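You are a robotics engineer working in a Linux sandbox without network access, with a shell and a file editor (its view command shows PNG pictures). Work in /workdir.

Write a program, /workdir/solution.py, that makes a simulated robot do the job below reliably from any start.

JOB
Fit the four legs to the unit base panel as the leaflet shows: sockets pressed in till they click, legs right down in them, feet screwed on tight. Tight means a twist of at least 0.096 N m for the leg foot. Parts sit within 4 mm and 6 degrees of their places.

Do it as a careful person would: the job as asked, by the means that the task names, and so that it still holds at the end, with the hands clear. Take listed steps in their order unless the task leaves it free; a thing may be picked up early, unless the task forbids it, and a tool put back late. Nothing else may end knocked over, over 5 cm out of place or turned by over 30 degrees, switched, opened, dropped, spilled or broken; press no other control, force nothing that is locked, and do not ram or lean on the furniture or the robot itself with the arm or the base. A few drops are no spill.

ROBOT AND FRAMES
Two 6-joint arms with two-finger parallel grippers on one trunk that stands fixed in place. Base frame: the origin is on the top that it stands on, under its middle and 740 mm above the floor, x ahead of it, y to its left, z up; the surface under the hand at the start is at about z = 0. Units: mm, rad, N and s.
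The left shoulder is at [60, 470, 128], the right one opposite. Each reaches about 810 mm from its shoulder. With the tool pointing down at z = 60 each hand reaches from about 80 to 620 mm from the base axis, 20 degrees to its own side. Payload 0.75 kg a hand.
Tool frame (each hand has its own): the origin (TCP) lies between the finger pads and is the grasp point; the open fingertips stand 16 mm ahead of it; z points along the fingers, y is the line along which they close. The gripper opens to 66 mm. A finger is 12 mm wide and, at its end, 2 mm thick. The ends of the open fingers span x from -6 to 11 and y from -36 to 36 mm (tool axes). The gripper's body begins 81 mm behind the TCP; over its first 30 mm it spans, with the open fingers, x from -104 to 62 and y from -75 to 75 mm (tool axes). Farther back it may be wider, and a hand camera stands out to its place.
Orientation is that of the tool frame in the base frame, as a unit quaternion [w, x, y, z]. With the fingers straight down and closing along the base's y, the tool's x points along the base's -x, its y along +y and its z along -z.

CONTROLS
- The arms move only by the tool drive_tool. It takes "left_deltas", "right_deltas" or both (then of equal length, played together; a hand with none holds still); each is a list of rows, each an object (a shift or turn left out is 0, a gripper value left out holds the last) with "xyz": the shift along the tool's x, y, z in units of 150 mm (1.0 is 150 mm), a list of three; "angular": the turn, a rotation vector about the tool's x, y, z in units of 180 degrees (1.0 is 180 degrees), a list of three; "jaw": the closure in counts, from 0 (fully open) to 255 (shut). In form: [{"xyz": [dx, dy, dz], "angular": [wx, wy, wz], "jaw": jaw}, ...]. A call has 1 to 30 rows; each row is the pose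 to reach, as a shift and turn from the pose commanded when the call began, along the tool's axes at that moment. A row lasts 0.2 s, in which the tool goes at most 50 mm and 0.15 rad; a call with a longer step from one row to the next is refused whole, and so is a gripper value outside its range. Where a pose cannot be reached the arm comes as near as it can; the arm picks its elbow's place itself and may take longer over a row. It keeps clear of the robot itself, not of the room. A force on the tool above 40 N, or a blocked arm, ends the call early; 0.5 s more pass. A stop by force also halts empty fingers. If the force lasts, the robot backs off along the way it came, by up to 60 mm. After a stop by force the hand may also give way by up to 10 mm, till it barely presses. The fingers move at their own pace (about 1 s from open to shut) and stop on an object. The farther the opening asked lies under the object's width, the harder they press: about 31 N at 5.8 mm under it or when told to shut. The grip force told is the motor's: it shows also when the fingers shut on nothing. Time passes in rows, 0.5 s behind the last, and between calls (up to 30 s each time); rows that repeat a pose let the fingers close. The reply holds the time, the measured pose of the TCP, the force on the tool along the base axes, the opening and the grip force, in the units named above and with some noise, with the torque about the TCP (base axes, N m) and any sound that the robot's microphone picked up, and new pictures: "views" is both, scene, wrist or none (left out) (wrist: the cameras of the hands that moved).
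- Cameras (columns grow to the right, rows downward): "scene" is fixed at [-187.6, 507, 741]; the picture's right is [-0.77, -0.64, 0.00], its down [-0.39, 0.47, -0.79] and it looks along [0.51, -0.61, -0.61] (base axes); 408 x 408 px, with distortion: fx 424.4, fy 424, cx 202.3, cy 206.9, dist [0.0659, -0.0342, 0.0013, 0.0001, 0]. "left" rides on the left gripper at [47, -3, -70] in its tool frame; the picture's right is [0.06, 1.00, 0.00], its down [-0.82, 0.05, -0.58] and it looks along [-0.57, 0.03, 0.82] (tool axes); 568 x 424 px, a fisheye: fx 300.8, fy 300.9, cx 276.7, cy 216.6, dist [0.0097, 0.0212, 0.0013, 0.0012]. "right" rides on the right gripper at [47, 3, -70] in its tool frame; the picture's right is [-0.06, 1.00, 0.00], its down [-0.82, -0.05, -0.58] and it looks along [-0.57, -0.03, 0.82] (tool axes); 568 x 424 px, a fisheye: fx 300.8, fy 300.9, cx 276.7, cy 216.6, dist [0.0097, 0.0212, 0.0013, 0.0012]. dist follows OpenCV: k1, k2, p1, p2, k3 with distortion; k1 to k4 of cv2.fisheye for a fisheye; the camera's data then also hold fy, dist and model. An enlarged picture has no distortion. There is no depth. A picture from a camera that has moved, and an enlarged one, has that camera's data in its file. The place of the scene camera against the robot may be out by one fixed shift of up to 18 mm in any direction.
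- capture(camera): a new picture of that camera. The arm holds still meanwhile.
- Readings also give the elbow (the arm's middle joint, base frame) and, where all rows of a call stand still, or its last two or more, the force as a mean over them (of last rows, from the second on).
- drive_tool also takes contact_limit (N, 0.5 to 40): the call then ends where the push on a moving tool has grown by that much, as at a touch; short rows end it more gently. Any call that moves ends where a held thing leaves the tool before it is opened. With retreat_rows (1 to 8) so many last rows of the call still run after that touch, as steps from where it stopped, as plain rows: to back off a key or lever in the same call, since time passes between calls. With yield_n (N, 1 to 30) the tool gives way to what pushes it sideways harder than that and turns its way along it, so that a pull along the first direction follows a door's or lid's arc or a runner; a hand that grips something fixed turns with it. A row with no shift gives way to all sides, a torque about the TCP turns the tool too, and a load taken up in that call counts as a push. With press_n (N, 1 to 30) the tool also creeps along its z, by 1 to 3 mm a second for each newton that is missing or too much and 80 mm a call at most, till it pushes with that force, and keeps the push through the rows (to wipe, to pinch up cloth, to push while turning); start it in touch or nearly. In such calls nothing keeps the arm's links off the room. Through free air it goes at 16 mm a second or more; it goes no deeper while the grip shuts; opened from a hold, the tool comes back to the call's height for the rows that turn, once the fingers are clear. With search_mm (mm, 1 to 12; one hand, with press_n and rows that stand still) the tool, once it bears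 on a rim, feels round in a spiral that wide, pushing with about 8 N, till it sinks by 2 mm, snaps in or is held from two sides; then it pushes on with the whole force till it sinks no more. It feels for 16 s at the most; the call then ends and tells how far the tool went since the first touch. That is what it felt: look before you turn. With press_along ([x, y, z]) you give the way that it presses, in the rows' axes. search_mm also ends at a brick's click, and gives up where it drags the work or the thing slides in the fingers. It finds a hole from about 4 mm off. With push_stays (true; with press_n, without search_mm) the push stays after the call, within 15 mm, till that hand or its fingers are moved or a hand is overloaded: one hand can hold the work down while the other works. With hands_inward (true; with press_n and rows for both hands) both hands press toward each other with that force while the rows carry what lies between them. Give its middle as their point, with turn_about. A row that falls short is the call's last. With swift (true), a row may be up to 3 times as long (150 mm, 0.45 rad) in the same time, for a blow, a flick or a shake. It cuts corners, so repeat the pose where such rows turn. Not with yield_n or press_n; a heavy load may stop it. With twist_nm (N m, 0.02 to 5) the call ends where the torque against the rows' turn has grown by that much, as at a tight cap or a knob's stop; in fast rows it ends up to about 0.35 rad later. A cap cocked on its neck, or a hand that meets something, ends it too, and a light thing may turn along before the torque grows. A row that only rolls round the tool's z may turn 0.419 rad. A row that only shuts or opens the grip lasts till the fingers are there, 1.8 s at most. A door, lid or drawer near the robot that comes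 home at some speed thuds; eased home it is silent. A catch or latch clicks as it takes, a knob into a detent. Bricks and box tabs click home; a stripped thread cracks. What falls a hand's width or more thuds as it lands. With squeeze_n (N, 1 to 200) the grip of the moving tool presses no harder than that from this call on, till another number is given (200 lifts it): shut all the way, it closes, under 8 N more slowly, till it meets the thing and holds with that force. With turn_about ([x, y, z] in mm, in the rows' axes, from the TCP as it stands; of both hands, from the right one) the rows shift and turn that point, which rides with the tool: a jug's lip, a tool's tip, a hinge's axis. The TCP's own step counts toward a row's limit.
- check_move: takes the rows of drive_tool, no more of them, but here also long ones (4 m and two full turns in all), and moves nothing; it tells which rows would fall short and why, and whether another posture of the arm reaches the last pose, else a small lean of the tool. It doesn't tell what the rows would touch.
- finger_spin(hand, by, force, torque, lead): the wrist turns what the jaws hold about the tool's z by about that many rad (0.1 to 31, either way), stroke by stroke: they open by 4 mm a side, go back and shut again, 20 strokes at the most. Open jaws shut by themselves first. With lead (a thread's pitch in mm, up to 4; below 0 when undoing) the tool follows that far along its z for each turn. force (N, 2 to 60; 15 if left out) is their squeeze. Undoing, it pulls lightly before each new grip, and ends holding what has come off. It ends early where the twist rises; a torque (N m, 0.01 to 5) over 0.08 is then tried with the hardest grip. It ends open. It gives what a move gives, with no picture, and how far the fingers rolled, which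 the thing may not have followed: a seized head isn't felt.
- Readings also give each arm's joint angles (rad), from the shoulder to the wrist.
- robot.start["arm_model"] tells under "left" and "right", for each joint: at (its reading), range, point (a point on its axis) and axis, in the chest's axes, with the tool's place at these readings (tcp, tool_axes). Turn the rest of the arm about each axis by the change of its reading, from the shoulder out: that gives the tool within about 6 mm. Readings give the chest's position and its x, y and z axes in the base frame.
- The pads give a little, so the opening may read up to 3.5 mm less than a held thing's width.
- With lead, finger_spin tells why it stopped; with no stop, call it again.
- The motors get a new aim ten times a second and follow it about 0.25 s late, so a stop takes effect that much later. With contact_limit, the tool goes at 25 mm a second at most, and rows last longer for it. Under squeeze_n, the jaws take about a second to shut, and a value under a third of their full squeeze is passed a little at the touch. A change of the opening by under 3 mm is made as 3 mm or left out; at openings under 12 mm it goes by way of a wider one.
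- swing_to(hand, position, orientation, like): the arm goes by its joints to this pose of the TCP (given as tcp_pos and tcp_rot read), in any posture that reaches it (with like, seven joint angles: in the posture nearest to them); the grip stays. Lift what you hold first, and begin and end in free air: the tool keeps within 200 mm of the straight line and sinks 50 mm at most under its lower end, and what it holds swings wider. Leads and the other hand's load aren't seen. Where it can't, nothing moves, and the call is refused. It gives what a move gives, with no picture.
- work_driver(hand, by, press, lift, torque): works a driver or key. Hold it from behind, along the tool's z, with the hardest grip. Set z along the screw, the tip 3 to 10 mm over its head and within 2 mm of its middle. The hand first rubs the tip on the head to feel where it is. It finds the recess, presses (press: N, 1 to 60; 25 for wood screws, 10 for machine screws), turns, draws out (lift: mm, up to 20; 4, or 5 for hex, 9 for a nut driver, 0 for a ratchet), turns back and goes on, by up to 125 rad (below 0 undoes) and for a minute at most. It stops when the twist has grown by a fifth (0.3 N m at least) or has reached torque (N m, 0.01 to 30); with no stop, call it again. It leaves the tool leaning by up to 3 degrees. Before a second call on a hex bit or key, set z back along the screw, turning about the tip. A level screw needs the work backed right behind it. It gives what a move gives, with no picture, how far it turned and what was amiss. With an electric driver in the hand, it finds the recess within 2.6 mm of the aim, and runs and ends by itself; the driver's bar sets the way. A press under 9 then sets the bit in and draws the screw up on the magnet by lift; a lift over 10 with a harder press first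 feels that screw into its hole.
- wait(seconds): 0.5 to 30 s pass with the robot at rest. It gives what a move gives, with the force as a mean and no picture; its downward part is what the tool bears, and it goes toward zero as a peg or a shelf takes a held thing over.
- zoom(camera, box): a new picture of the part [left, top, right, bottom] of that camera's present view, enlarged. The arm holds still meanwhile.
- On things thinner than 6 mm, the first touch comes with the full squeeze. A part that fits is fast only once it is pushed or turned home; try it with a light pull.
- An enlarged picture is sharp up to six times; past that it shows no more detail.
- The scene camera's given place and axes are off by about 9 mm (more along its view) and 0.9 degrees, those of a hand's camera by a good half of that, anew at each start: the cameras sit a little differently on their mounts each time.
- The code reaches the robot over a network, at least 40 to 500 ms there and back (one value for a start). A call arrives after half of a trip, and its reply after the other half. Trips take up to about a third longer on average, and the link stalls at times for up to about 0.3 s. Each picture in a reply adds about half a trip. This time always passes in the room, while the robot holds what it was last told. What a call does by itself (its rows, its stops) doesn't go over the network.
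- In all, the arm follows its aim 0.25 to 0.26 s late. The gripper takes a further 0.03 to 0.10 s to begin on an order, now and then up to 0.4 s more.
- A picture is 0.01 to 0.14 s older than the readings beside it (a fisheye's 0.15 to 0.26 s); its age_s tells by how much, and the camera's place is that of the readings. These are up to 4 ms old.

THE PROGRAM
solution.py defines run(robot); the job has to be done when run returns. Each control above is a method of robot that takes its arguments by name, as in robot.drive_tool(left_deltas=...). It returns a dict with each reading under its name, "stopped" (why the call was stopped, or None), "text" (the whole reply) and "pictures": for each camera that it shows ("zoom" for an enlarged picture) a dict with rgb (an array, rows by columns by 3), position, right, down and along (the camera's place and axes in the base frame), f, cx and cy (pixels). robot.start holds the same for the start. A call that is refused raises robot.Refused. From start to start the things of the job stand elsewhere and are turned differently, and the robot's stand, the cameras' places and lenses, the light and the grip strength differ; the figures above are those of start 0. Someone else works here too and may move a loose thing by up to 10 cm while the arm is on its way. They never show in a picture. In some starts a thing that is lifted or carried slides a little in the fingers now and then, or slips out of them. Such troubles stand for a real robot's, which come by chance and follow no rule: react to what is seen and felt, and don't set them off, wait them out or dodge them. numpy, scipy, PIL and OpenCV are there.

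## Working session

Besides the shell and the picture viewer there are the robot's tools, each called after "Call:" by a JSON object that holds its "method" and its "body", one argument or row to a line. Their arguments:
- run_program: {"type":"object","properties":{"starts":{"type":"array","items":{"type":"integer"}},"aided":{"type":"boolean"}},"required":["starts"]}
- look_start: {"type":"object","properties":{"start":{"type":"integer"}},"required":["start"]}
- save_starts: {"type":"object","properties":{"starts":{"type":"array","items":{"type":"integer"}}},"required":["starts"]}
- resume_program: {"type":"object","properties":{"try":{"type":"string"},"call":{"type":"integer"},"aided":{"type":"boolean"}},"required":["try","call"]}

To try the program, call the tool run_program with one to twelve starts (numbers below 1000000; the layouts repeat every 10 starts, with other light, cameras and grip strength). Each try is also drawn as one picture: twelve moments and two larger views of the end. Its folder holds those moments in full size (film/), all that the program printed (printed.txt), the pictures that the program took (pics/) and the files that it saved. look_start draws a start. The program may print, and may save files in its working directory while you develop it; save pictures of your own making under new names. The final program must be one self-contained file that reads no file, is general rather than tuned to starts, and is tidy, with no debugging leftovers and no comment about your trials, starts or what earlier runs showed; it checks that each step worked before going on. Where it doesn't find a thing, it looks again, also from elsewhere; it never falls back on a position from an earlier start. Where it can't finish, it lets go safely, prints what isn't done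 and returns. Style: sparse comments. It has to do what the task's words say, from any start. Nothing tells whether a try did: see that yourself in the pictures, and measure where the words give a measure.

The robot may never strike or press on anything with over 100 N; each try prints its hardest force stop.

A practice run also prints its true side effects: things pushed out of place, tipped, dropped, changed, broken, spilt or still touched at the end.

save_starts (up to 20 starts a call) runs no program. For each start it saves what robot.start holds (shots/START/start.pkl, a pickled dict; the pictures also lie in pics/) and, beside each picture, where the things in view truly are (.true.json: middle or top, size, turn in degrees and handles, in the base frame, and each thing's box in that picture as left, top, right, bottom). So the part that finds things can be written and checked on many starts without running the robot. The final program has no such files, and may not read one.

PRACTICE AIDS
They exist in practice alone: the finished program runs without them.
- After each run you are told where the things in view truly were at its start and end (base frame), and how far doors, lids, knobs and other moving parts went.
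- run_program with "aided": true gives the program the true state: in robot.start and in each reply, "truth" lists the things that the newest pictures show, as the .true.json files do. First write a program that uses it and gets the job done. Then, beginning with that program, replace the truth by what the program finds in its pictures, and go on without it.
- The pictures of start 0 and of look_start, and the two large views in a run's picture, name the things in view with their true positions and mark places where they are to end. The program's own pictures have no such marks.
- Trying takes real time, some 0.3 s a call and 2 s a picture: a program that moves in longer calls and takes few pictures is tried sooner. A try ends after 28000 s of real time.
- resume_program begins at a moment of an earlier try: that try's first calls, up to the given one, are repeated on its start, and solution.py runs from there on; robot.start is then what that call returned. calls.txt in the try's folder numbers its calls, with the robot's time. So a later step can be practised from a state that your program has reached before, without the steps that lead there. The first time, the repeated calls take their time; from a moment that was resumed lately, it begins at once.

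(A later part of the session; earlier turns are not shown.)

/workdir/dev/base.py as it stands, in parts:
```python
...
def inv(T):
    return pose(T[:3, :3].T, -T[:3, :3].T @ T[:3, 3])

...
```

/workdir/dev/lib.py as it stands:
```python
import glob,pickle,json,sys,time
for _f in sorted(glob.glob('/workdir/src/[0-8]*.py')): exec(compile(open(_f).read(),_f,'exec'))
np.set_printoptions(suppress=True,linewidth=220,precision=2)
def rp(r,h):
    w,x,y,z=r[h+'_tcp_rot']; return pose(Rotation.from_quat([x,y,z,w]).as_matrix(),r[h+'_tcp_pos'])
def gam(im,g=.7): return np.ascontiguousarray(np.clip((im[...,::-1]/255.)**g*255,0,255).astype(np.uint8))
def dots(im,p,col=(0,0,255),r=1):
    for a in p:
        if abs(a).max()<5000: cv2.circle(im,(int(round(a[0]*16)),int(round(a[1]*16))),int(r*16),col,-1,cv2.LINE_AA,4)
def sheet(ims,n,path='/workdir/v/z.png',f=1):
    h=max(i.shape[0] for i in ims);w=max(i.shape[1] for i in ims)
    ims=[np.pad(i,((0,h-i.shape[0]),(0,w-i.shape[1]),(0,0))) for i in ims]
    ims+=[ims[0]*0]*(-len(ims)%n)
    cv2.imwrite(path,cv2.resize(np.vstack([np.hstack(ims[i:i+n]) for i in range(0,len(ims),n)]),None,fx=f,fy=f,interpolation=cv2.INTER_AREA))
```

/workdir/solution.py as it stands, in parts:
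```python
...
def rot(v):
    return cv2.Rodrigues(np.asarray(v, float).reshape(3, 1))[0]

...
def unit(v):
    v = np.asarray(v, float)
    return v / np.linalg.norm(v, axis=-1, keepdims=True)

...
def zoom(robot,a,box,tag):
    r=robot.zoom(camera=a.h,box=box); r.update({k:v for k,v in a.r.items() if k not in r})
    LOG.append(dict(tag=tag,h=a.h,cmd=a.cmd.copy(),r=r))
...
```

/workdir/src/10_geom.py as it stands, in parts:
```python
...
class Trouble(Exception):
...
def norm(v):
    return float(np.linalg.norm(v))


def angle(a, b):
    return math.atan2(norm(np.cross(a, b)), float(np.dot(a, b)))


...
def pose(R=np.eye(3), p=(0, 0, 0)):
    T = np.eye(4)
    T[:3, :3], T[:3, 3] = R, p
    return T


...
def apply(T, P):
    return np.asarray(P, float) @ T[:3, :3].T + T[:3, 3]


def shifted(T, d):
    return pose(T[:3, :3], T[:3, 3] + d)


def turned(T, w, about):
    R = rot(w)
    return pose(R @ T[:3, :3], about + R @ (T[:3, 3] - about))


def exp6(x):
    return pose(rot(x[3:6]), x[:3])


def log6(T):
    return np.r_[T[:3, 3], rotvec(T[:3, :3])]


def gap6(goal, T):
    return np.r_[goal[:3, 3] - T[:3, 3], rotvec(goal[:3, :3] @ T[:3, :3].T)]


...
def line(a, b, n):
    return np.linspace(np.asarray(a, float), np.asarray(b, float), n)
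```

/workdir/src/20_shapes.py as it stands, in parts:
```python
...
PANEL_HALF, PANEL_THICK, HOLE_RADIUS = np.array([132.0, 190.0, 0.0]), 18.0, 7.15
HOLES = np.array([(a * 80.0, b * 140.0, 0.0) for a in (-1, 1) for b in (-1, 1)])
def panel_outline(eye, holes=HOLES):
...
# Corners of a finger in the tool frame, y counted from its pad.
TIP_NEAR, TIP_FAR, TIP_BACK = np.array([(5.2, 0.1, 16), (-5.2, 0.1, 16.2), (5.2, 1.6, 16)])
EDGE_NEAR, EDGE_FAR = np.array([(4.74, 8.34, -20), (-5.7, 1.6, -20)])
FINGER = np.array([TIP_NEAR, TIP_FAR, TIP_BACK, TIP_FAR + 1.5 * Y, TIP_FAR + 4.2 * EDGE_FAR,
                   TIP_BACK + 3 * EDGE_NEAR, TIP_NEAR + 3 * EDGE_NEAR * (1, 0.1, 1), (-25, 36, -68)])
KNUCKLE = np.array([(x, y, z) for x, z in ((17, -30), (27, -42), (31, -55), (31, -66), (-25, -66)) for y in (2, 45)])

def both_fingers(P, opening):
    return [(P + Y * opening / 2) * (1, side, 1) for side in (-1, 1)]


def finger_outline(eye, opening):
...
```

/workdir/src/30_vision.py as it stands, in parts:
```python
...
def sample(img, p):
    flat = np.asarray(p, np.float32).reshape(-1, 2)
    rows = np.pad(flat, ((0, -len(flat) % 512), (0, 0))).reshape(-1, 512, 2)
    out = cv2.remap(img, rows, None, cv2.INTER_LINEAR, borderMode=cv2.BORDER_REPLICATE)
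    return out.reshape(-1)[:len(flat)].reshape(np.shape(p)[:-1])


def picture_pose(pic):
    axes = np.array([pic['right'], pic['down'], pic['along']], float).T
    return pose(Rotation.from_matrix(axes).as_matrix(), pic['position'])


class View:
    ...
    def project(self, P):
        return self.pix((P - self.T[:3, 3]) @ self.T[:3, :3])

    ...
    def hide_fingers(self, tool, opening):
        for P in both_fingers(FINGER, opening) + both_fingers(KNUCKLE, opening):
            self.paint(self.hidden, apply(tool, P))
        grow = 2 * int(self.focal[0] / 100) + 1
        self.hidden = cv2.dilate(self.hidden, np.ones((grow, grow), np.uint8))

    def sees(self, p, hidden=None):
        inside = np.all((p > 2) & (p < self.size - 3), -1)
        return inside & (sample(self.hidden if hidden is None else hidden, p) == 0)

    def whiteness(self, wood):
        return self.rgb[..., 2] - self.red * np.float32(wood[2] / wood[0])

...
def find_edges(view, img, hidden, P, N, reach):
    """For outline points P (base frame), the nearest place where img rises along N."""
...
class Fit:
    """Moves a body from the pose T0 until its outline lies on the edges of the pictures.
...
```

View /workdir/v/z.png

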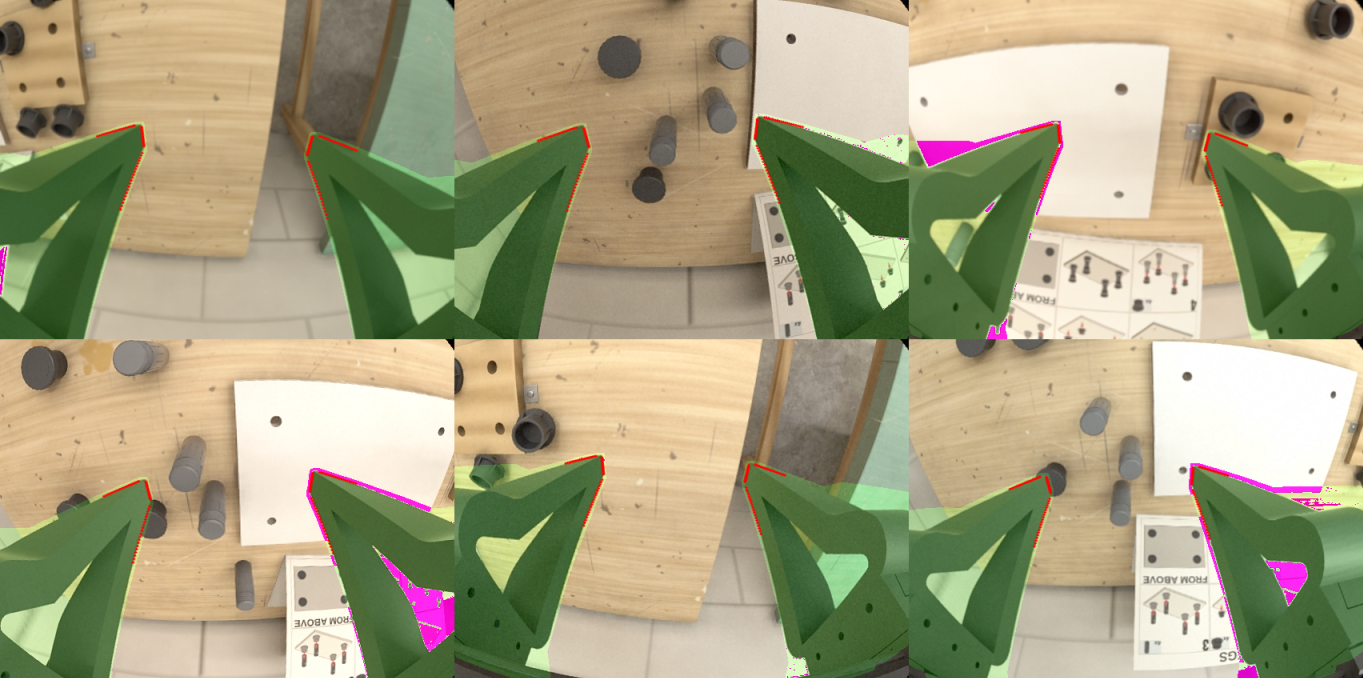

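```bash
cd /workdir/dev; cat > an8.py <<'EOF'
from lib import *
import lib
from scipy.sparse import lil_matrix
D=[]
def add(pic,Xn,w,g):
    v=View(pic,Xn); best=None
    for dx in(-6,0,6):
        for dz in(-7,0,7):
            F=Fit(lambda e:finger_outline(e,w),[(v,v.red,v.hidden)],pose(),[6,6,6,.01,.01,.01],(8,5,3,1.5,.8),start=pose(p=(dx,0,dz)))
            if best is None or F.count>best.count: best=F
    P,N=finger_outline(apply(inv(best.T),Xn[:3,3]),w)
    q,n,sc,seen,ok=find_edges(v,v.red,v.hidden,apply(best.T,P),N@best.T[:3,:3].T,1.)
    D.append((v,w,g,q,n,sc,ok,log6(best.T)))
g=0
for s in range(20):
    d=pickle.load(open(f'../shots/{s}/start.pkl','rb'))
    for h in('left','right'):
        pic=d['pictures'][h]; Xn=inv(rp(d,h))@picture_pose(pic); Xn[:3,3]=[47,-3 if h=='left' else 3,-70]
        add(pic,Xn,66,g)
        if s==0 and h=='right':
            st,LOG=pickle.load(open('../runs/004_start0/log.pkl','rb'))
            for l,w in zip([l for l in LOG if l['tag']=='jawz'][:4],(66,50.4,34.9,19.4)): add(l['r']['pictures']['zoom'],Xn,w,g)
        g+=1
def pts(x,w):
    A=np.array([x[0],x[1],16]);B=np.array([x[2],x[1]+x[9],x[3]]);C=A+[0,x[4],0]
    EN=np.array([x[5],x[6],-20]);EF=np.array([x[7],x[8],-20])
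    return np.vstack([p for a,b in((A,B),(C,C+EN),(B,B+1.5*EF)) for p in both_fingers(line(a,b,24)[2:-2],w)])
def f(x):
    R=[]
    for i,(v,w,g,q,n,sc,ok,_) in enumerate(D):
        T=exp6(x[10+6*g:16+6*g]*[1,1,1,.01,.01,.01]); w=w+(x[250+i] if w<60 else 0)
        R.append((np.sum((v.project(apply(T,pts(x,w)))-q)*n,1)/sc*ok)/.15)
    return np.r_[np.concatenate(R),(x[10:250].reshape(-1,6)/[4,4,5,.6,.6,.6]).ravel(),x[250:]/.5,x[9]*10]
x0=np.zeros(250+len(D)); x0[:9]=[5.2,.1,-5.2,16.2,1.5,4.74,8.34,-5.7,1.6]
for d in D: x0[10+6*d[2]:16+6*d[2]]=d[7]*[1,1,1,100,100,100]
S=lil_matrix((len(f(x0)),len(x0)))
for i,d in enumerate(D):
    S[i*120:i*120+120,:10]=1;S[i*120:i*120+120,10+6*d[2]:16+6*d[2]]=1;S[i*120:i*120+120,250+i]=1
for k in range(10,len(x0)): S[len(D)*120+k-10,k]=1
S[-1,9]=1
r=least_squares(f,x0,jac_sparsity=S,loss='soft_l1',max_nfev=60,x_scale='jac')
print(r.x[:10],np.median(abs(r.fun))); M=r.x[10:250].reshape(-1,6)*[1,1,1,.573,.573,.573]; print(M.mean(0),M.std(0),'left',M[::2].mean(0),'right',M[1::2].mean(0),'start0',M[:2],r.x[250:256])
EOF
time python3 an8.py
```

```text
[ 8.49  0.12 -1.59 15.8   0.95  4.02  8.57 -7.02  1.91 -0.12] 0.18677597615689365
[-0.07 -1.03  0.79  0.12 -0.   -0.  ] [3.72 2.88 5.86 0.39 0.24 0.31] left [ 0.72 -1.39  0.15  0.25 -0.02  0.04] right [-0.87 -0.66  1.42 -0.01  0.02 -0.05] start0 [[ 1.99 -6.36 -2.71  0.01  0.21  0.16]
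 [ 5.72  1.09 -5.16  0.31  0.11  0.11]] [ 0.    0.    0.   -0.5  -0.03 -0.57]
real	0m6.888s
user	0m6.673s
sys	0m0.367s
```

```bash
cd /workdir/src; python3 - <<'EOF'
s=open('20_shapes.py').read()
s=s.replace("np.array([(5.2, 0.1, 16), (-5.2, 0.1, 16.2), (5.2, 1.6, 16)])","np.array([(8.5, 0.1, 16), (-1.6, 0, 15.8), (8.5, 1.1, 16)])")
s=s.replace("np.array([(4.74, 8.34, -20), (-5.7, 1.6, -20)])","np.array([(4.0, 8.6, -20), (-7.0, 1.9, -20)])")
s=s.replace("((17, -30), (27, -42), (31, -55), (31, -66), (-25, -66))","((18, -30), (27, -42), (31, -55), (31, -66), (-25, -66))")
open('20_shapes.py','w').write(s)
EOF
cat >> 30_vision.py <<'EOF'

class Grid:
    """The table seen from above."""

    def __init__(self, x, y, step):
        self.step = step
        self.points = np.stack(np.meshgrid(np.arange(*x, step), np.arange(*y, step), [0.0], indexing='ij'), -1)[:, :, 0]

    def gather(self, view, img, z):
        p = view.project(self.points + Z * z)
        return sample(img, p), view.sees(p)

    def white(self, views, z):
        """+1 where the views show white at height z, -1 where they show wood."""
        total, count = 0, 0
        for view in views:
            wood = view.wood()
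            white = np.clip((view.whiteness(wood) / wood[0] - 0.13) / 0.06, -1, 1) * (view.red > 0.4 * wood[0])
            value, seen = self.gather(view, white.astype(np.float32), z)
            total, count = total + value * seen, count + seen
        return np.float32(total / np.maximum(count, 1))

    def match(self, img, pattern, size, yaws, allowed=True):
        """Best place and turn for pattern(x, y), and its score from -1 to 1."""
        a = np.arange(-(size // self.step), size // self.step + 1) * self.step
        x, y = np.meshgrid(a, a, indexing='ij')
        best = (-1, None)
        for yaw in yaws:
            c, s = math.cos(yaw), math.sin(yaw)
            kernel = np.float32(pattern(c * x + s * y, c * y - s * x))
            score = cv2.filter2D(img, -1, kernel / abs(kernel).sum(), borderType=cv2.BORDER_CONSTANT) * allowed
            i = np.unravel_index(score.argmax(), score.shape)
            if score[i] > best[0]:
                best = (float(score[i]), pose(rot(Z * yaw), self.points[i]))
        return best


def panel_pattern(x, y):
    outside = np.maximum(abs(x) - PANEL_HALF[0], abs(y) - PANEL_HALF[1])
    return np.where(outside < 0, np.where(outside > -24, 1.0, 0.15), -1.5 * (outside < 20))


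def search_panel(views):
    grid = Grid((0, 720), (-520, 340), 4.0)
    score, T = grid.match(grid.white(views, PANEL_THICK), panel_pattern, 260, np.arange(-90, 90, 3) * DEG)
    return (shifted(T, Z * PANEL_THICK), score) if score > 0.3 else (None, score)


def fit_panel(views, T, slack, reaches, holes=HOLES):
    looks = [(v, v.rgb[..., 2] * -1 + v.red * 0.6, v.hidden) for v in views]
    return Fit(lambda eye: panel_outline(eye, holes), looks, T, slack, reaches)

EOF
cat > 40_arm.py <<'EOF'

# ---------------------------------------------------------------- one arm

OPEN = 66.0
# Reading minus command of each joint while it rises and while it falls.
LAG = np.array([(-4, 4), (-4, 27), (-9, 2), (-3, 3), (-3, 6), (-5, 5)]) * 1e-3


def stations(A, B, step=30.0, turn=0.1):
    d = gap6(B, A)
    n = max(1, math.ceil(norm(d[:3]) / step), math.ceil(norm(d[3:]) / turn))
    return [pose(rot(d[3:] * k / n) @ A[:3, :3], A[:3, 3] + d[:3] * k / n) for k in range(1, n + 1)]


class Arm:
    def __init__(self, robot, side):
        self.robot, self.side = robot, side
        start, model = robot.start, robot.start['arm_model'][side]
        chest = pose(np.array(start['chest axes'], float).T, start['chest position'])
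        self.live = [i for i, axis in enumerate(model['axis']) if norm(axis) > 0.5]
        self.at, self.limits = np.array(model['at'])[self.live], np.array(model['range'])[self.live]
        self.axes = unit(np.array(model['axis'])[self.live] @ chest[:3, :3].T)
        self.points = apply(chest, np.array(model['point'])[self.live])
        self.home = chest @ pose(Rotation.from_matrix(np.array(model['tool_axes']).T).as_matrix(), model['tcp'])
        self.shoulder = self.points[1]
        self.hand_length = norm(self.home[:3, 3] - self.points[4])
        self.span = norm(self.points[2] - self.points[1]) + norm(self.points[4] - self.points[2])
        self.errors, self.lag = np.zeros(15), LAG.copy()
        self.take(start)
        self.mount = inv(self.read) @ picture_pose(start['pictures'][side])
        self.sent, self.anchored = self.q.copy(), False

    # Kinematics

    def chain(self, q):
        T, axes, points = np.eye(4), [], []
        for axis, point, turn in zip(self.axes, self.points, q - self.at):
            axes.append(T[:3, :3] @ axis)
            points.append(apply(T, point))
            R = rot(axis * turn)
            T = T @ pose(R, point - R @ point)
        T, axes = T @ self.home, np.array(axes)
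        return T, np.vstack([np.cross(axes, T[:3, 3] - points).T, axes.T])

    def true(self, q, errors=None):
        """Tool pose with the joints' offsets, their sag and the hand's offset allowed for."""
        e = self.errors if errors is None else errors
        lever = self.chain(q)[1][2] / 400
        T, J = self.chain(q + e[:6] + lever * (0, e[6], e[7], 0, e[8], 0))
        return T @ exp6(e[9:]), J

    def solve(self, T, q, model):
        for _ in range(25):
            F, J = model(q)
            miss = gap6(T, F)
            if norm(miss[:3]) < 0.02 and norm(miss[3:]) < 1e-4:
                return q
            weights = np.array([1, 1, 1, 200, 200, 200])
            J = J * weights[:, None]
            step = np.linalg.solve(J.T @ J + np.eye(6), J.T @ (miss * weights))
            q = q + step * min(1, 0.5 / abs(step).max())
        return None

    def heading(self, p):
        return math.atan2(p[1] - self.shoulder[1], p[0] - self.shoulder[0])

    def stretch(self, T):
        return norm(T[:3, 3] - T[:3, 2] * self.hand_length - self.shoulder) / self.span

    def joints(self, T, seed=None):
        """Joint angles for a true pose, or None where they would be near a limit or a singular posture."""
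        if self.stretch(T) > 0.987:
            return None
        if seed is None:
            swivel = self.heading(T[:3, 3] - T[:3, 2] * self.hand_length)
            roll = (math.atan2(-T[0, 1], T[1, 1]) - swivel + math.pi) % (2 * math.pi) - math.pi
            sign = np.sign(self.axes[0, 2])
            seed = np.array([sign * swivel, 0.1, 1.5, 0, 1.3, -sign * roll])
        q = self.solve(T, seed, self.true)
        if q is None or np.any(q < self.limits[:, 0] + 0.07) or np.any(q > self.limits[:, 1] - 0.07):
            return None
        return q if q[4] > 0.2 and abs(q[3]) < 1.6 else None

    def aim(self, p, tilt=0.0, roll=0.0):
        """Tool pose at p that points down, leaning away from the shoulder by tilt."""
        R = rot(Z * self.heading(p)) @ rot(Y * (math.pi - tilt)) @ rot(Z * roll)
        return pose(R, p)

    def trace(self, poses, q=None):
        q, path = self.q if q is None else q, []
        for T in poses:
            before, q = q, self.joints(T, q)
            if q is None or abs(q - before).max() > 0.5:
                return None
            path.append(q)
        return path

    def arc(self, A, B):
        """Poses from A to B that sweep round the shoulder."""
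        a, b = self.heading(A[:3, 3]), self.heading(B[:3, 3])
        flat = turned(B, Z * (a - b), self.shoulder)
        d, length = gap6(flat, A), abs(b - a) * max(norm((T[:3, 3] - self.shoulder)[:2]) for T in (A, B))
        n = max(1, math.ceil(math.hypot(length, norm(d[:3])) / 30), math.ceil((norm(d[3:]) + abs(b - a)) / 0.11))
        return [turned(pose(rot(d[3:] * k / n) @ A[:3, :3], A[:3, 3] + d[:3] * k / n), Z * (b - a) * k / n, self.shoulder)
                for k in range(1, n + 1)]

    # Commands

    def take(self, reply):
        self.reply = reply
        w, x, y, z = reply[self.side + '_tcp_rot']
        self.read = pose(Rotation.from_quat([x, y, z, w]).as_matrix(), reply[self.side + '_tcp_pos'])
        q = np.array(reply[self.side + '_joint angles'])[self.live]
        exact = self.solve(self.read, q, self.chain)
        self.q = q if exact is None else exact
        self.T = self.true(self.q)[0]
        self.width = reply[self.side + '_width']

    def send(self, path, jaw=None, **options):
        """Plays joint aims as rows; tells whether they ran to their end."""
        base, rows, before = inv(self.chain(self.sent)[0]), [], self.q
        last = inv(base)
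        for q in path:
            T = self.chain(q)[0]
            for step in stations(last, T, 45, 0.14):
                d = log6(base @ step)
                rows.append({'xyz': (d[:3] / 150).tolist(), 'angular': (d[3:] / math.pi).tolist()})
            last = T
        if jaw is not None:
            rows[0]['jaw'] = int(round(255 * (1 - np.clip(jaw / OPEN, 0, 1))))
        self.take(self.robot.drive_tool(**{self.side + '_deltas': rows}, **options))
        if self.reply['stopped'] or 'out of reach' in self.reply['text'] or 'press_n' in options:
            self.sent, self.anchored = self.q.copy(), False
            return not self.reply['stopped'] and 'out of reach' not in self.reply['text']
        self.sent = path[-1]
        return True

    def lead(self, path):
        """Joint aims that run ahead of path by each joint's friction."""
        aims, last, ahead = [], self.q, self.q - self.sent
        for q in path:
            moving = abs(q - last) > 4e-4
            ahead = np.where(moving, np.where(q > last, self.lag[:, 0], self.lag[:, 1]), ahead)
            last = np.where(moving, q, last)
            aims.append(q - ahead)
        return aims

    def follow(self, path, jaw=None, **options):
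        aims, before = self.lead(path), ([self.q] + path)[-2]
        for i in range(0, len(aims), 20):
            if not self.send(aims[i:i + 20], jaw, **options):
                return False
        lag, way = self.q - self.sent, (path[-1] < before).astype(int)
        for j in np.flatnonzero(abs(path[-1] - before) > 4e-4):
            self.lag[j, way[j]] += 0.6 * (lag[j] - self.lag[j, way[j]])
        return True

    def anchor(self):
        """Makes the commanded pose known again; only in free air."""
        if not self.anchored:
            x, y, z, w = Rotation.from_matrix(self.read[:3, :3]).as_quat()
            self.sent = self.q.copy()
            self.take(self.robot.swing_to(hand=self.side, position=self.read[:3, 3].tolist(), orientation=[w, x, y, z],
                                          like=self.reply[self.side + '_joint angles']))
            self.anchored = True

    def move(self, poses, jaw=None, **options):
        path = self.trace(poses)
        if path is None:
            raise Trouble(f'the {self.side} arm cannot take that path')
        return self.follow(path, jaw, **options)

    def settle(self, T, point=(0, 0, 0), within=0.4, tries=8):
        """Brings the tool to T, with its point placed sideways within so many mm."""
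        for _ in range(tries):
            miss, turn = apply(T, point) - apply(self.T, point), gap6(T, self.T)[3:]
            if abs(miss[2]) > 2 or norm(turn[:2]) > 0.8 * DEG or norm(miss[:2]) > 3:
                self.move([T])
            elif norm(miss[:2]) > within:
                J = self.true(self.q)[1]
                J = (J[:3] + np.cross(J[3:].T, self.T[:3, :3] @ point).T)[:2, 3:5]
                step = np.linalg.solve(J.T @ J + 400 * np.eye(2), J.T @ miss[:2])
                self.follow([self.q + np.r_[0, 0, 0, step, 0]])
            else:
                return True
        return False

    def grip(self, opening, **options):
        self.send([self.sent], opening, **options)

    def look(self, around=None):
        """A picture of the hand's camera, enlarged to the points around if given."""
        T = self.T @ self.mount
        if around is None:
            pic = self.robot.capture(camera=self.side)['pictures'][self.side]
        else:
            wide = View(self.robot.start['pictures'][self.side], T)
            p = np.clip(wide.project(around), 0, wide.size)
            half = np.clip(np.ptp(p, axis=0).max() / 2 + 8, 55, wide.size.min() / 2)
            middle = np.clip((p.min(0) + p.max(0)) / 2, half, wide.size - half)
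            box = np.r_[middle - half, middle + half].round().astype(int).tolist()
            pic = self.robot.zoom(camera=self.side, box=box)['pictures']['zoom']
        view = View(pic, T)
        view.hide_fingers(self.T, self.width)
        return view

    # Calibration

    def find_fingers(self):
        """Sets the camera's place on the hand from how it sees the open fingers."""
        view = self.look(apply(self.T, [(x, y, z) for x in (-18, 18) for y in (-48, 48) for z in (16, -5)]))
        looks = [(view, view.red, np.zeros_like(view.hidden))]
        fit = max((Fit(lambda eye: finger_outline(eye, self.width), looks, self.T, [6, 6, 8, .006, .006, .006],
                       (8, 5, 3, 1.5, 0.8), self.T @ pose(p=(x, y, z)))
                   for x in (-6, 6) for y in (-4, 4) for z in (-8, 8)), key=lambda f: f.count)
        if fit.support < 0.8:
            return False
        self.mount = inv(fit.T) @ view.T
        return True

    def calibrate(self, sights, panel, panel_slack):
        """Fits the arm's errors to sights of the panel: (joints, panel in the tool frame, its covariance)."""
        slack = np.r_[np.array([0.7, 1, 1.2, 2, 2, 4, 0.6, 0.6, 0.6]) * DEG, 1, 1, 1.5, np.array([0.7, 0.7, 0.7]) * DEG]
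        play = np.diag(np.r_[1, 1, 1, np.full(3, 0.15 * DEG)] ** 2)
        weights = [np.linalg.cholesky(np.linalg.inv(cov + play)).T for _, _, cov in sights]

        def placed(x):
            return panel @ exp6(np.r_[x[15:17] * panel_slack, 0, 0, 0, x[17] * panel_slack / 300])

        def misses(x):
            return np.concatenate([W @ log6(inv(self.true(q, x[:15] * slack)[0] @ seen) @ placed(x))
                                   for (q, seen, _), W in zip(sights, weights)] + [x])

        x = least_squares(misses, np.zeros(18), loss='soft_l1', f_scale=2, diff_step=None, max_nfev=15).x
        self.errors = x[:15] * slack
        self.T = self.true(self.q)[0]
        return placed(x)

EOF
cd /workdir/dev; cat > build.sh <<'EOF'
#!/bin/bash
# usage: build.sh [extra files]
cd /workdir; cat src/[0-8]*.py > solution.py; for f in "$@"; do cat dev/$f >> solution.py; done; python3 -m py_compile solution.py
EOF
chmod +x build.sh; cat > rec.py <<'EOF'

import pickle, time
np.set_printoptions(suppress=True, linewidth=220, precision=2)
class Rec:
    def __init__(self, robot):
        self._r = robot; self.start = robot.start; self.Refused = robot.Refused; self.log = []; self.truth = robot.start.get('truth')
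    def __getattr__(self, name):
        def call(**kw):
            r = getattr(self._r, name)(**kw)
            self.log.append((name, kw, r))
            if r.get('truth'): self.truth = r['truth']
            return r
        return call
    def save(self, extra=None):
        pickle.dump((self.start, self.log, extra), open('log.pkl', 'wb'))
def notes(r):
    keep=[l for l in r['text'].split('\n') if not l.startswith(('t:','left_','right_','chest','left joints','right joints','stops so far'))]
    return ' | '.join(keep)
EOF
cat > exp3.py <<'EOF'
def run(robot):
    robot=Rec(robot); out={}
    try:
        arms=[Arm(robot,s) for s in ('right','left')]
        pic=robot.start['pictures']['scene']
        panel,score=search_panel([View(pic,picture_pose(pic))]); print('scene',score,None if panel is None else log6(panel))
        if panel is None: panel=pose(p=(400,-150,18))
        def park(a):
            a.move(a.arc(a.T,a.aim(a.shoulder*[1,1,0]+[300,0,260])))
        for a in arms: a.anchor(); park(a)
        rng=np.random.default_rng(1)
        for a in arms:
            c=panel[:3,3]; u=unit((c-a.shoulder)*[1,1,0]); d=norm((c-a.shoulder)[:2]); S=a.shoulder*[1,1,0]
            sights=[]
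            for k in range(14):
                if k==0: T=a.aim(S+u*min(d,500)+Z*230,-.1)
                else:
                    while True:
                        p=np.array([rng.uniform(150,560),rng.uniform(-450,50) if a.side=='right' else rng.uniform(-100,350),rng.uniform(150,260)])
                        T=a.aim(p,rng.uniform(-.3,.6),rng.uniform(-1.3,1.3))
                        cam=T@a.mount
                        if p[0]<panel[0,3]+110 and angle(c-cam[:3,3],cam[:3,2]-.35*cam[:3,1])<.4 and a.trace(a.arc(a.T,T)): break
                a.move(a.arc(a.T,T)); e0=gap6(T,a.T)
                n0=len(robot.log); ok=a.settle(T); e=gap6(T,a.T)
                if k==0:
                    m=a.mount; print('fingers',a.find_fingers(),log6(a.mount@inv(m)))
                v=a.look()
                P=panel
                if k<4:
                    P,score=search_panel([v])
                    if P is None: print('no panel',score); P=panel
                F=fit_panel([v],P,[30,30,15,.06,.06,.06],(25,15,8,4,2,1))
                print(a.side,k,'move',e0[:3],np.degrees(e0[3:]),'settle',ok,len(robot.log)-n0-1,e[:3],np.degrees(e[3:]),'| fit',F.count,'%.2f'%F.support,gap6(F.T,panel)*[1,1,1,57.3,57.3,57.3])
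                if F.support>.5 and F.count>80:
                    sights.append((a.q,inv(a.T)@F.T,F.cov)); panel=a.calibrate(sights,panel,50 if a.side=='right' else 10)
            print(np.degrees(a.errors[:9]),a.errors[9:12],np.degrees(a.errors[12:]),log6(panel)); out[a.side]=(sights,a.mount)
            park(a)
    finally:
        robot.save(out)
EOF
./build.sh rec.py exp3.py
```

```text
(no output)
```

Call:
{"method": "run_program", "body": {
  "starts": [1,6]
}}

```text
start 1: the program crashed; ended at 131 s after 124 calls; force stops 0; side effects: none; picture: runs/005_start1/film.png
truly, at the start (base frame, mm): unit leg middle [252.0, -438.0, 48.0], turned 76.0 degrees; unit leg middle [337.0, -387.0, 48.0], turned -113.0 degrees; unit leg middle [412.0, -398.0, 48.0], turned 125.0 degrees; unit leg middle [453.0, -471.0, 48.0], turned -70.0 degrees; leg socket middle [483.0, 222.0, 22.0], turned -99.0 degrees; leg foot middle [135.0, -345.0, 21.0], turned 62.0 degrees; leg socket middle [483.0, 141.0, 22.0], turned 5.0 degrees; leg foot middle [218.0, -217.0, 21.0], turned 174.0 degrees; leg socket middle [275.0, 213.0, 22.0], turned -97.0 degrees; leg foot middle [551.0, -507.0, 21.0], turned 157.0 degrees; leg socket middle [338.0, 138.0, 28.0], turned -90.0 degrees; leg foot middle [338.0, -520.0, 21.0], turned -51.0 degrees; unit base panel middle [400.0, -150.0, 9.0], turned -90.0 degrees
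truly, at the end (base frame, mm): unit leg middle [252.0, -438.0, 48.0], turned 76.0 degrees; unit leg middle [337.0, -387.0, 48.0], turned -113.0 degrees; unit leg middle [412.0, -398.0, 48.0], turned 125.0 degrees; unit leg middle [453.0, -471.0, 48.0], turned -70.0 degrees; leg socket middle [483.0, 222.0, 22.0], turned -99.0 degrees; leg foot middle [135.0, -345.0, 21.0], turned 62.0 degrees; leg socket middle [483.0, 141.0, 22.0], turned 5.0 degrees; leg foot middle [218.0, -217.0, 21.0], turned 174.0 degrees; leg socket middle [275.0, 213.0, 22.0], turned -97.0 degrees; leg foot middle [551.0, -507.0, 21.0], turned 157.0 degrees; leg socket middle [338.0, 138.0, 28.0], turned -90.0 degrees; leg foot middle [338.0, -520.0, 21.0], turned -51.0 degrees; unit base panel middle [400.0, -150.0, 9.0], turned -90.0 degrees
.76 1.45] [ 0.9  -0.02  0.12] | fit 289 1.00 [-0.05 -1.14 -0.57 -0.02  0.06 -0.04]
right 3 move [-0.33  1.83 -4.88] [-0.54  0.66  0.18] settle False 8 [ 0.03 -0.27 -1.25] [-0.34 -0.31 -0.02] | fit 216 1.00 [-0.37  0.02  0.11  0.05  0.   -0.1 ]
right 4 move [-1.06  1.14  1.04] [0.11 0.15 0.19] settle True 2 [-0.26  0.04  0.65] [-0.12 -0.41  0.66] | fit 264 0.84 [ 3.05  0.44 -0.98  0.02  0.39  0.14]
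right 5 move [ 0.38 -1.17  1.13] [-0.04 -0.08  0.24] settle True 3 [-0.22  0.24  1.11] [ 0.12 -0.25  0.61] | fit 244 1.00 [-1.02 -0.27 -0.21 -0.15 -0.11 -0.09]
right 6 move [-0.43  0.35 -1.32] [-0.05 -0.11  0.2 ] settle False 8 [1.58 0.63 0.07] [-0.31 -0.07  0.17] | fit 273 0.82 [ 9.95  6.56 -5.9  -0.21 -0.01 -0.12]
right 7 move [ 2.44  1.04 -0.19] [ 0.1  -0.11  0.24] settle False 8 [-1.05 -1.76 -2.22] [-0.12  0.12 -0.13] | fit 260 0.83 [ 6.12 -0.37  3.45  0.15  0.52  0.05]
right 8 move [ 1.09  0.81 -3.01] [-0.2   0.8  -0.13] settle False 8 [ 0.37  0.69 -1.65] [-0.01  0.8   0.26] | fit 350 1.00 [ 0.03 -1.04  2.91 -0.09 -0.3  -0.09]
right 9 move [-1.01  0.57  4.4 ] [ 0.88 -0.43  0.21] settle False 8 [0.38 0.36 2.05] [ 0.26 -0.55  0.14] | fit 316 0.99 [-2.01 -0.93 -0.41 -0.11 -0.04 -0.13]
right 10 move [1.   1.15 1.8 ] [-0.11  0.21 -0.36] settle True 6 [ 0.09 -0.16  1.18] [0.12 0.23 0.07] | fit 247 0.93 [ 2.39  0.37 -0.46  0.5   0.03  0.35]
right 11 move [ 0.26 -1.49  2.33] [-0.2   0.1   0.34] settle False 8 [-0.14 -1.    0.72] [ 0.02 -0.04  0.19] | fit 295 1.00 [-1.31 -0.25 -0.32 -0.05 -0.15 -0.04]
right 12 move [-0.94  0.1   3.6 ] [ 0.38 -0.55  0.04] settle True 7 [-0.13  0.01  0.42] [-0.2   0.14  0.04] | fit 243 1.00 [-1.43 -0.39 -0.93 -0.04 -0.07 -0.14]
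right 13 move [ 1.37 -0.25 -3.54] [-0.27  0.1   0.17] settle True 3 [-0.   -0.04 -1.24] [-0.37  0.17  0.23] | fit 281 1.00 [-1.07 -0.24  1.46  0.14 -0.06 -0.11]
[ 0.    0.16  0.56 -1.18  0.48  0.85  0.06  0.39  0.02] [ 0.53 -0.07 -2.31] [-0.41 -0.48  0.03] [ 400.6  -153.78   18.      0.      0.     -0.  ]
Traceback (most recent call last):
  File "solution.py", line 665, in run
    a.move(a.arc(a.T,T)); e0=gap6(T,a.T)
    ~~~~~~^^^^^^^^^^^^^^
  File "solution.py", line 556, in move
    raise Trouble(f'the {self.side} arm cannot take that path')
<run_path>.Trouble: the left arm cannot take that path

start 6: the program crashed; ended at 4 s after 4 calls; force stops 0; side effects: none; picture: runs/005_start6/film.png
truly, at the start (base frame, mm): unit leg middle [134.0, -322.0, 48.0], turned -169.0 degrees; unit leg middle [351.0, -395.0, 48.0], turned -82.0 degrees; unit leg middle [505.0, -333.0, 48.0], turned 151.0 degrees; unit leg middle [572.0, -308.0, 48.0], turned -151.0 degrees; leg socket middle [445.0, 339.0, 22.0], turned -98.0 degrees; leg foot middle [493.0, -436.0, 21.0], turned 91.0 degrees; leg socket middle [461.0, 130.0, 22.0], turned 169.0 degrees; leg foot middle [217.0, -371.0, 21.0], turned 28.0 degrees; leg socket middle [153.0, 149.0, 22.0], turned -20.0 degrees; leg foot middle [297.0, -518.0, 21.0], turned -110.0 degrees; leg socket middle [266.0, 180.0, 22.0], turned 128.0 degrees; leg foot middle [494.0, -559.0, 21.0], turned -135.0 degrees; unit base panel middle [400.0, -100.0, 9.0], turned -90.0 degrees
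truly, at the end (base frame, mm): unit leg middle [134.0, -322.0, 48.0], turned -169.0 degrees; unit leg middle [351.0, -395.0, 48.0], turned -82.0 degrees; unit leg middle [505.0, -333.0, 48.0], turned 151.0 degrees; unit leg middle [572.0, -308.0, 48.0], turned -151.0 degrees; leg socket middle [445.0, 339.0, 22.0], turned -98.0 degrees; leg foot middle [493.0, -436.0, 21.0], turned 91.0 degrees; leg socket middle [461.0, 130.0, 22.0], turned 169.0 degrees; leg foot middle [217.0, -371.0, 21.0], turned 28.0 degrees; leg socket middle [153.0, 149.0, 22.0], turned -20.0 degrees; leg foot middle [297.0, -518.0, 21.0], turned -110.0 degrees; leg socket middle [266.0, 180.0, 22.0], turned 128.0 degrees; leg foot middle [494.0, -559.0, 21.0], turned -135.0 degrees; unit base panel middle [400.0, -100.0, 9.0], turned -90.0 degrees
scene 0.4367384910583496 [ 428. -112.   18.    0.    0.    0.]
Traceback (most recent call last):
  File "solution.py", line 665, in run
    a.move(a.arc(a.T,T)); e0=gap6(T,a.T)
    ~~~~~~^^^^^^^^^^^^^^
  File "solution.py", line 556, in move
    raise Trouble(f'the {self.side} arm cannot take that path')
<run_path>.Trouble: the right arm cannot take that path
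```

```bash
cd /workdir/dev; head -5 ../runs/005_start1/printed.txt; cat > an9.py <<'EOF'
from lib import *
start,log,extra=pickle.load(open('../runs/005_start1/log.pkl','rb'))
class R: pass
r=R(); r.start=start
a=Arm(r,'right'); cmd=None; prev=a.q; n=0
for name,kw,rep in log:
    if name=='swing_to' and kw['hand']=='right': cmd=a.read.copy(); a.take(rep); qc=a.solve(cmd,a.q,a.chain); prev=a.q
    if name=='drive_tool' and 'right_deltas' in kw:
        row=kw['right_deltas'][-1]; cmd=cmd@exp6(np.r_[np.array(row['xyz'])*150,np.array(row['angular'])*np.pi]); a.take(rep)
        q2=a.solve(cmd,a.q,a.chain); n+=1
        if 28<n<66: print(len(kw['right_deltas']),'dcmd',((q2-qc)*1e3).round(0),'dq',((a.q-prev)*1e3).round(0),'e',((a.q-q2)*1e3).round(0),np.array(rep['right_tcp_pos']))
        qc=q2; prev=a.q
EOF
python3 an9.py
```

```text
scene 0.7728163003921509 [ 416. -136.   18.    0.    0.    0.]
fingers True [-6.43  2.62  4.16  0.   -0.   -0.01]
right 0 move [2.2 0.2 7.4] [ 0.87 -1.08  0.03] settle True 6 [ 0.1 -0.3 -0.1] [ 0.35 -0.05  0.16] | fit 263 1.00 [-16.97 -10.36  -0.53   0.87   0.32   1.05]
right 1 move [-2.07 -0.02  5.03] [ 0.15 -0.12  0.15] settle False 8 [1.32 0.17 1.93] [ 0.27 -0.52  0.06] | fit 218 1.00 [-2.38  1.24  1.62  0.61  0.4  -0.23]
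right 2 move [-0.89  0.96 -3.07] [-0.26 -0.01 -0.03] settle False 8 [0.39 0.76 1.45] [ 0.9  -0.02  0.12] | fit 289 1.00 [-0.05 -1.14 -0.57 -0.02  0.06 -0.04]
1 dcmd [ 0.  0. -0.  2. 11.  0.] dq [ 1.  0.  7. -2.  4.  2.] e [ -7.   3.  -2.   8.  -3. -16.] [ 288.7 -176.3  171.7]
1 dcmd [  0.  -0.  -0.  -2. -12.  -0.] dq [ 7. -0.  1. -9. -1. 13.] e [-1.  3. -1.  1.  9. -4.] [ 287.5 -175.6  171.3]
1 dcmd [  0.   0.   0. -16.  -5.   0.] dq [  0.   0.   0. -19. -10.   6.] e [-0.  3. -0. -2.  4.  2.] [ 290.1 -175.7  172.1]
1 dcmd [ -7. -33. -16.  19.  10.  -5.] dq [-2. -9.  0. 17.  3.  0.] e [ 4. 28. 16. -4. -3.  7.] [ 288.6 -175.7  175. ]
1 dcmd [-2. 33. -1.  2.  1. -5.] dq [ -6.   3.  -4.   7.   7. -12.] e [ 1. -2. 13.  1.  4.  1.] [ 289.6 -176.4  174.7]
1 dcmd [-0. -0.  0.  6. -5. -0.] dq [-2.  3. -1. 11. -3. -9.] e [-1.  1. 12.  7.  6. -8.] [ 289.6 -175.3  174.1]
14 dcmd [  46.   89. -436.   11.  558. 1420.] dq [  46.   87. -430.    4.  550. 1415.] e [ -1.  -1.  18.   0.  -2. -13.] [ 277.8 -159.3  256.6]
1 dcmd [-0. -0.  0.  7. -9. -0.] dq [-0.  3. -5.  7.  2.  9.] e [-1.  1. 13.  0.  9. -4.] [ 277.3 -157.9  257.4]
1 dcmd [-0.  0. -0.  1. 13.  0.] dq [0. 0. 0. 0. 2. 0.] e [-1.  2. 13. -0. -1. -3.] [ 277.  -158.2  257. ]
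6 dcmd [-367.  119.  -94.   -1.  123.  181.] dq [-363.  118.  -89.   -0.  121.  179.] e [ 4.  1. 18. -0. -4. -5.] [ 379.9 -251.2  236.1]
1 dcmd [-0.  0. -0. -6.  1.  0.] dq [-4.  1. -1.  1. -0. -1.] e [-0.  2. 17.  7. -4. -7.] [ 380.9 -252.1  236.1]
1 dcmd [-0.  0. -0.  8.  3. -0.] dq [-1.  0. -1. -0.  0.  1.] e [-1.  2. 16. -1. -7. -5.] [ 381.1 -252.3  236.2]
1 dcmd [-0.  0. -0.  2.  2. -0.] dq [ 1.  0. -1. -2.  5.  4.] e [ 0.  2. 16. -5. -5. -2.] [ 380.5 -252.6  236.1]
8 dcmd [ 458. -374.  558.    0. -525.  225.] dq [ 448. -347.  533.   11. -508.  220.] e [-10.  30. -10.   6.  13.  -7.] [ 227.7 -179.7  201.2]
1 dcmd [-0.  0. -0. 12.  1. -0.] dq [ 6. -6.  8.  3. -6.  7.] e [-3. 23. -2. -4.  6. -0.] [ 224.9 -179.5  200.8]
1 dcmd [ -0.   0.   0. -22. -10.  -0.] dq [ -1.  -0.   2.  -3. -11. -12.] e [ -4.  23.  -0.  16.   4. -13.] [ 226.3 -178.6  201.5]
1 dcmd [ -9.  31. -23.   2.  21.  -1.] dq [-7.  5. -1. -8.  8.  3.] e [ -2.  -2.  22.   6.  -9. -10.] [ 229.  -181.   199.3]
1 dcmd [ -0.  -0.   0.  25. -17.  -0.] dq [-0.  2. -7. 12. -0. 11.] e [-2. -0. 15. -7.  8.  1.] [ 228.5 -178.7  201.4]
1 dcmd [-0.  0. -0.  3. 22.  0.] dq [-0.  1. -2.  9. 10. -3.] e [-3.  1. 13. -1. -4. -1.] [ 226.9 -179.1  200.8]
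1 dcmd [ 11. -30.  26. -24. -17. -10.] dq [  8.  -6.   8. -18.  -1.  -8.] e [-6. 24. -4.  5. 12. -0.] [ 225.7 -180.9  199.6]
1 dcmd [  0.   0.   0.  -5. -11.  -0.] dq [ -0.  -2.   6.  -2. -20.  -6.] e [-6. 23.  2.  8.  2. -6.] [ 227.  -179.4  200. ]
1 dcmd [ -8.  31. -28.  16.  23.  11.] dq [ 0.  1. -3.  5. 11. 14.] e [  3.  -8.  27.  -3. -10.  -2.] [ 225.7 -180.   199.8]
11 dcmd [-345. -159.  196.  -25.  162. -784.] dq [-340. -132.  168.  -19.  170. -770.] e [ 7. 18. -2.  3. -1. 12.] [ 255.2 -303.6  159.3]
1 dcmd [ -0.   0.   0.  -6. -20.  -0.] dq [ -7.  -3.   2.  -5.  -9. -13.] e [ 1. 16.  0.  5. 10. -1.] [ 257.6 -304.8  159.8]
1 dcmd [-0.  0. -0. 18. -6. -0.] dq [-1. -0.  0.  9. -9. -1.] e [-0. 15.  1. -4.  6. -2.] [ 258.  -302.7  160.5]
1 dcmd [  8.  32. -30.  -9.  22.   5.] dq [  7.  10. -11.  -4.  12.   9.] e [-2. -7. 20.  1. -4.  2.] [ 258.1 -301.3  161.2]
1 dcmd [-12.   1.  27.   8.   0. -12.] dq [-3.  4.  5.  2.  3. -5.] e [ 7. -4. -3. -6. -2.  9.] [ 257.1 -302.8  158.1]
1 dcmd [  0.   0.  -0.  -9. -12.   0.] dq [-1.  2.  1. -8. -3.  0.] e [ 6. -2. -2. -4.  7.  9.] [ 258.4 -303.6  157.6]
1 dcmd [ 0.  0. -0.  8. -0. -0.] dq [ -8.   0.   1.  12.  -4. -11.] e [-1. -2. -1.  0.  4. -2.] [ 258.7 -303.3  157.4]
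1 dcmd [-0.  0. -0.  9.  9.  0.] dq [-0.  2. -1.  8.  7. -1.] e [-1. -0. -2. -2.  1. -3.] [ 257.1 -303.   156.8]
1 dcmd [  9. -28. -25. -10.  -6.   8.] dq [  9.  -3. -11. -10.   0.  11.] e [-1. 25. 12. -2.  8. -0.] [ 258.7 -300.8  161.4]
9 dcmd [-152. -462. -116.  -15.  572. -795.] dq [-136. -474. -117.  -22.  565. -781.] e [15. 13. 11. -8.  1. 13.] [ 174.4 -399.5  258.6]
1 dcmd [-5. 29. 19. -0. -8. -3.] dq [-23.   0.   4.  12.  -0. -24.] e [ -3. -16.  -4.   3.   9.  -8.] [ 174.6 -400.3  257.3]
1 dcmd [-0. -0. -0.  7. -8. -0.] dq [ 10.   5.   1.  -3. -12.  11.] e [  7. -11.  -3.  -6.   4.   3.] [ 176.5 -398.2  257.1]
1 dcmd [14.  6. -0. -3. 14. 12.] dq [-7.  3.  3.  7.  4. -7.] e [-14. -14.   0.   4.  -6. -16.] [ 175.7 -398.1  255.4]
1 dcmd [-0.  0.  0.  2. -0. -0.] dq [ 7. -0.  1. -0.  3.  7.] e [ -7. -15.   1.   2.  -2.  -9.] [ 174.7 -397.7  254.9]
1 dcmd [ 0. -0.  0. -6. -9.  0.] dq [-17.   5.  -1.   4.  -0. -15.] e [-24.  -9.   1.  12.   7. -24.] [ 176.1 -398.5  254.4]
```

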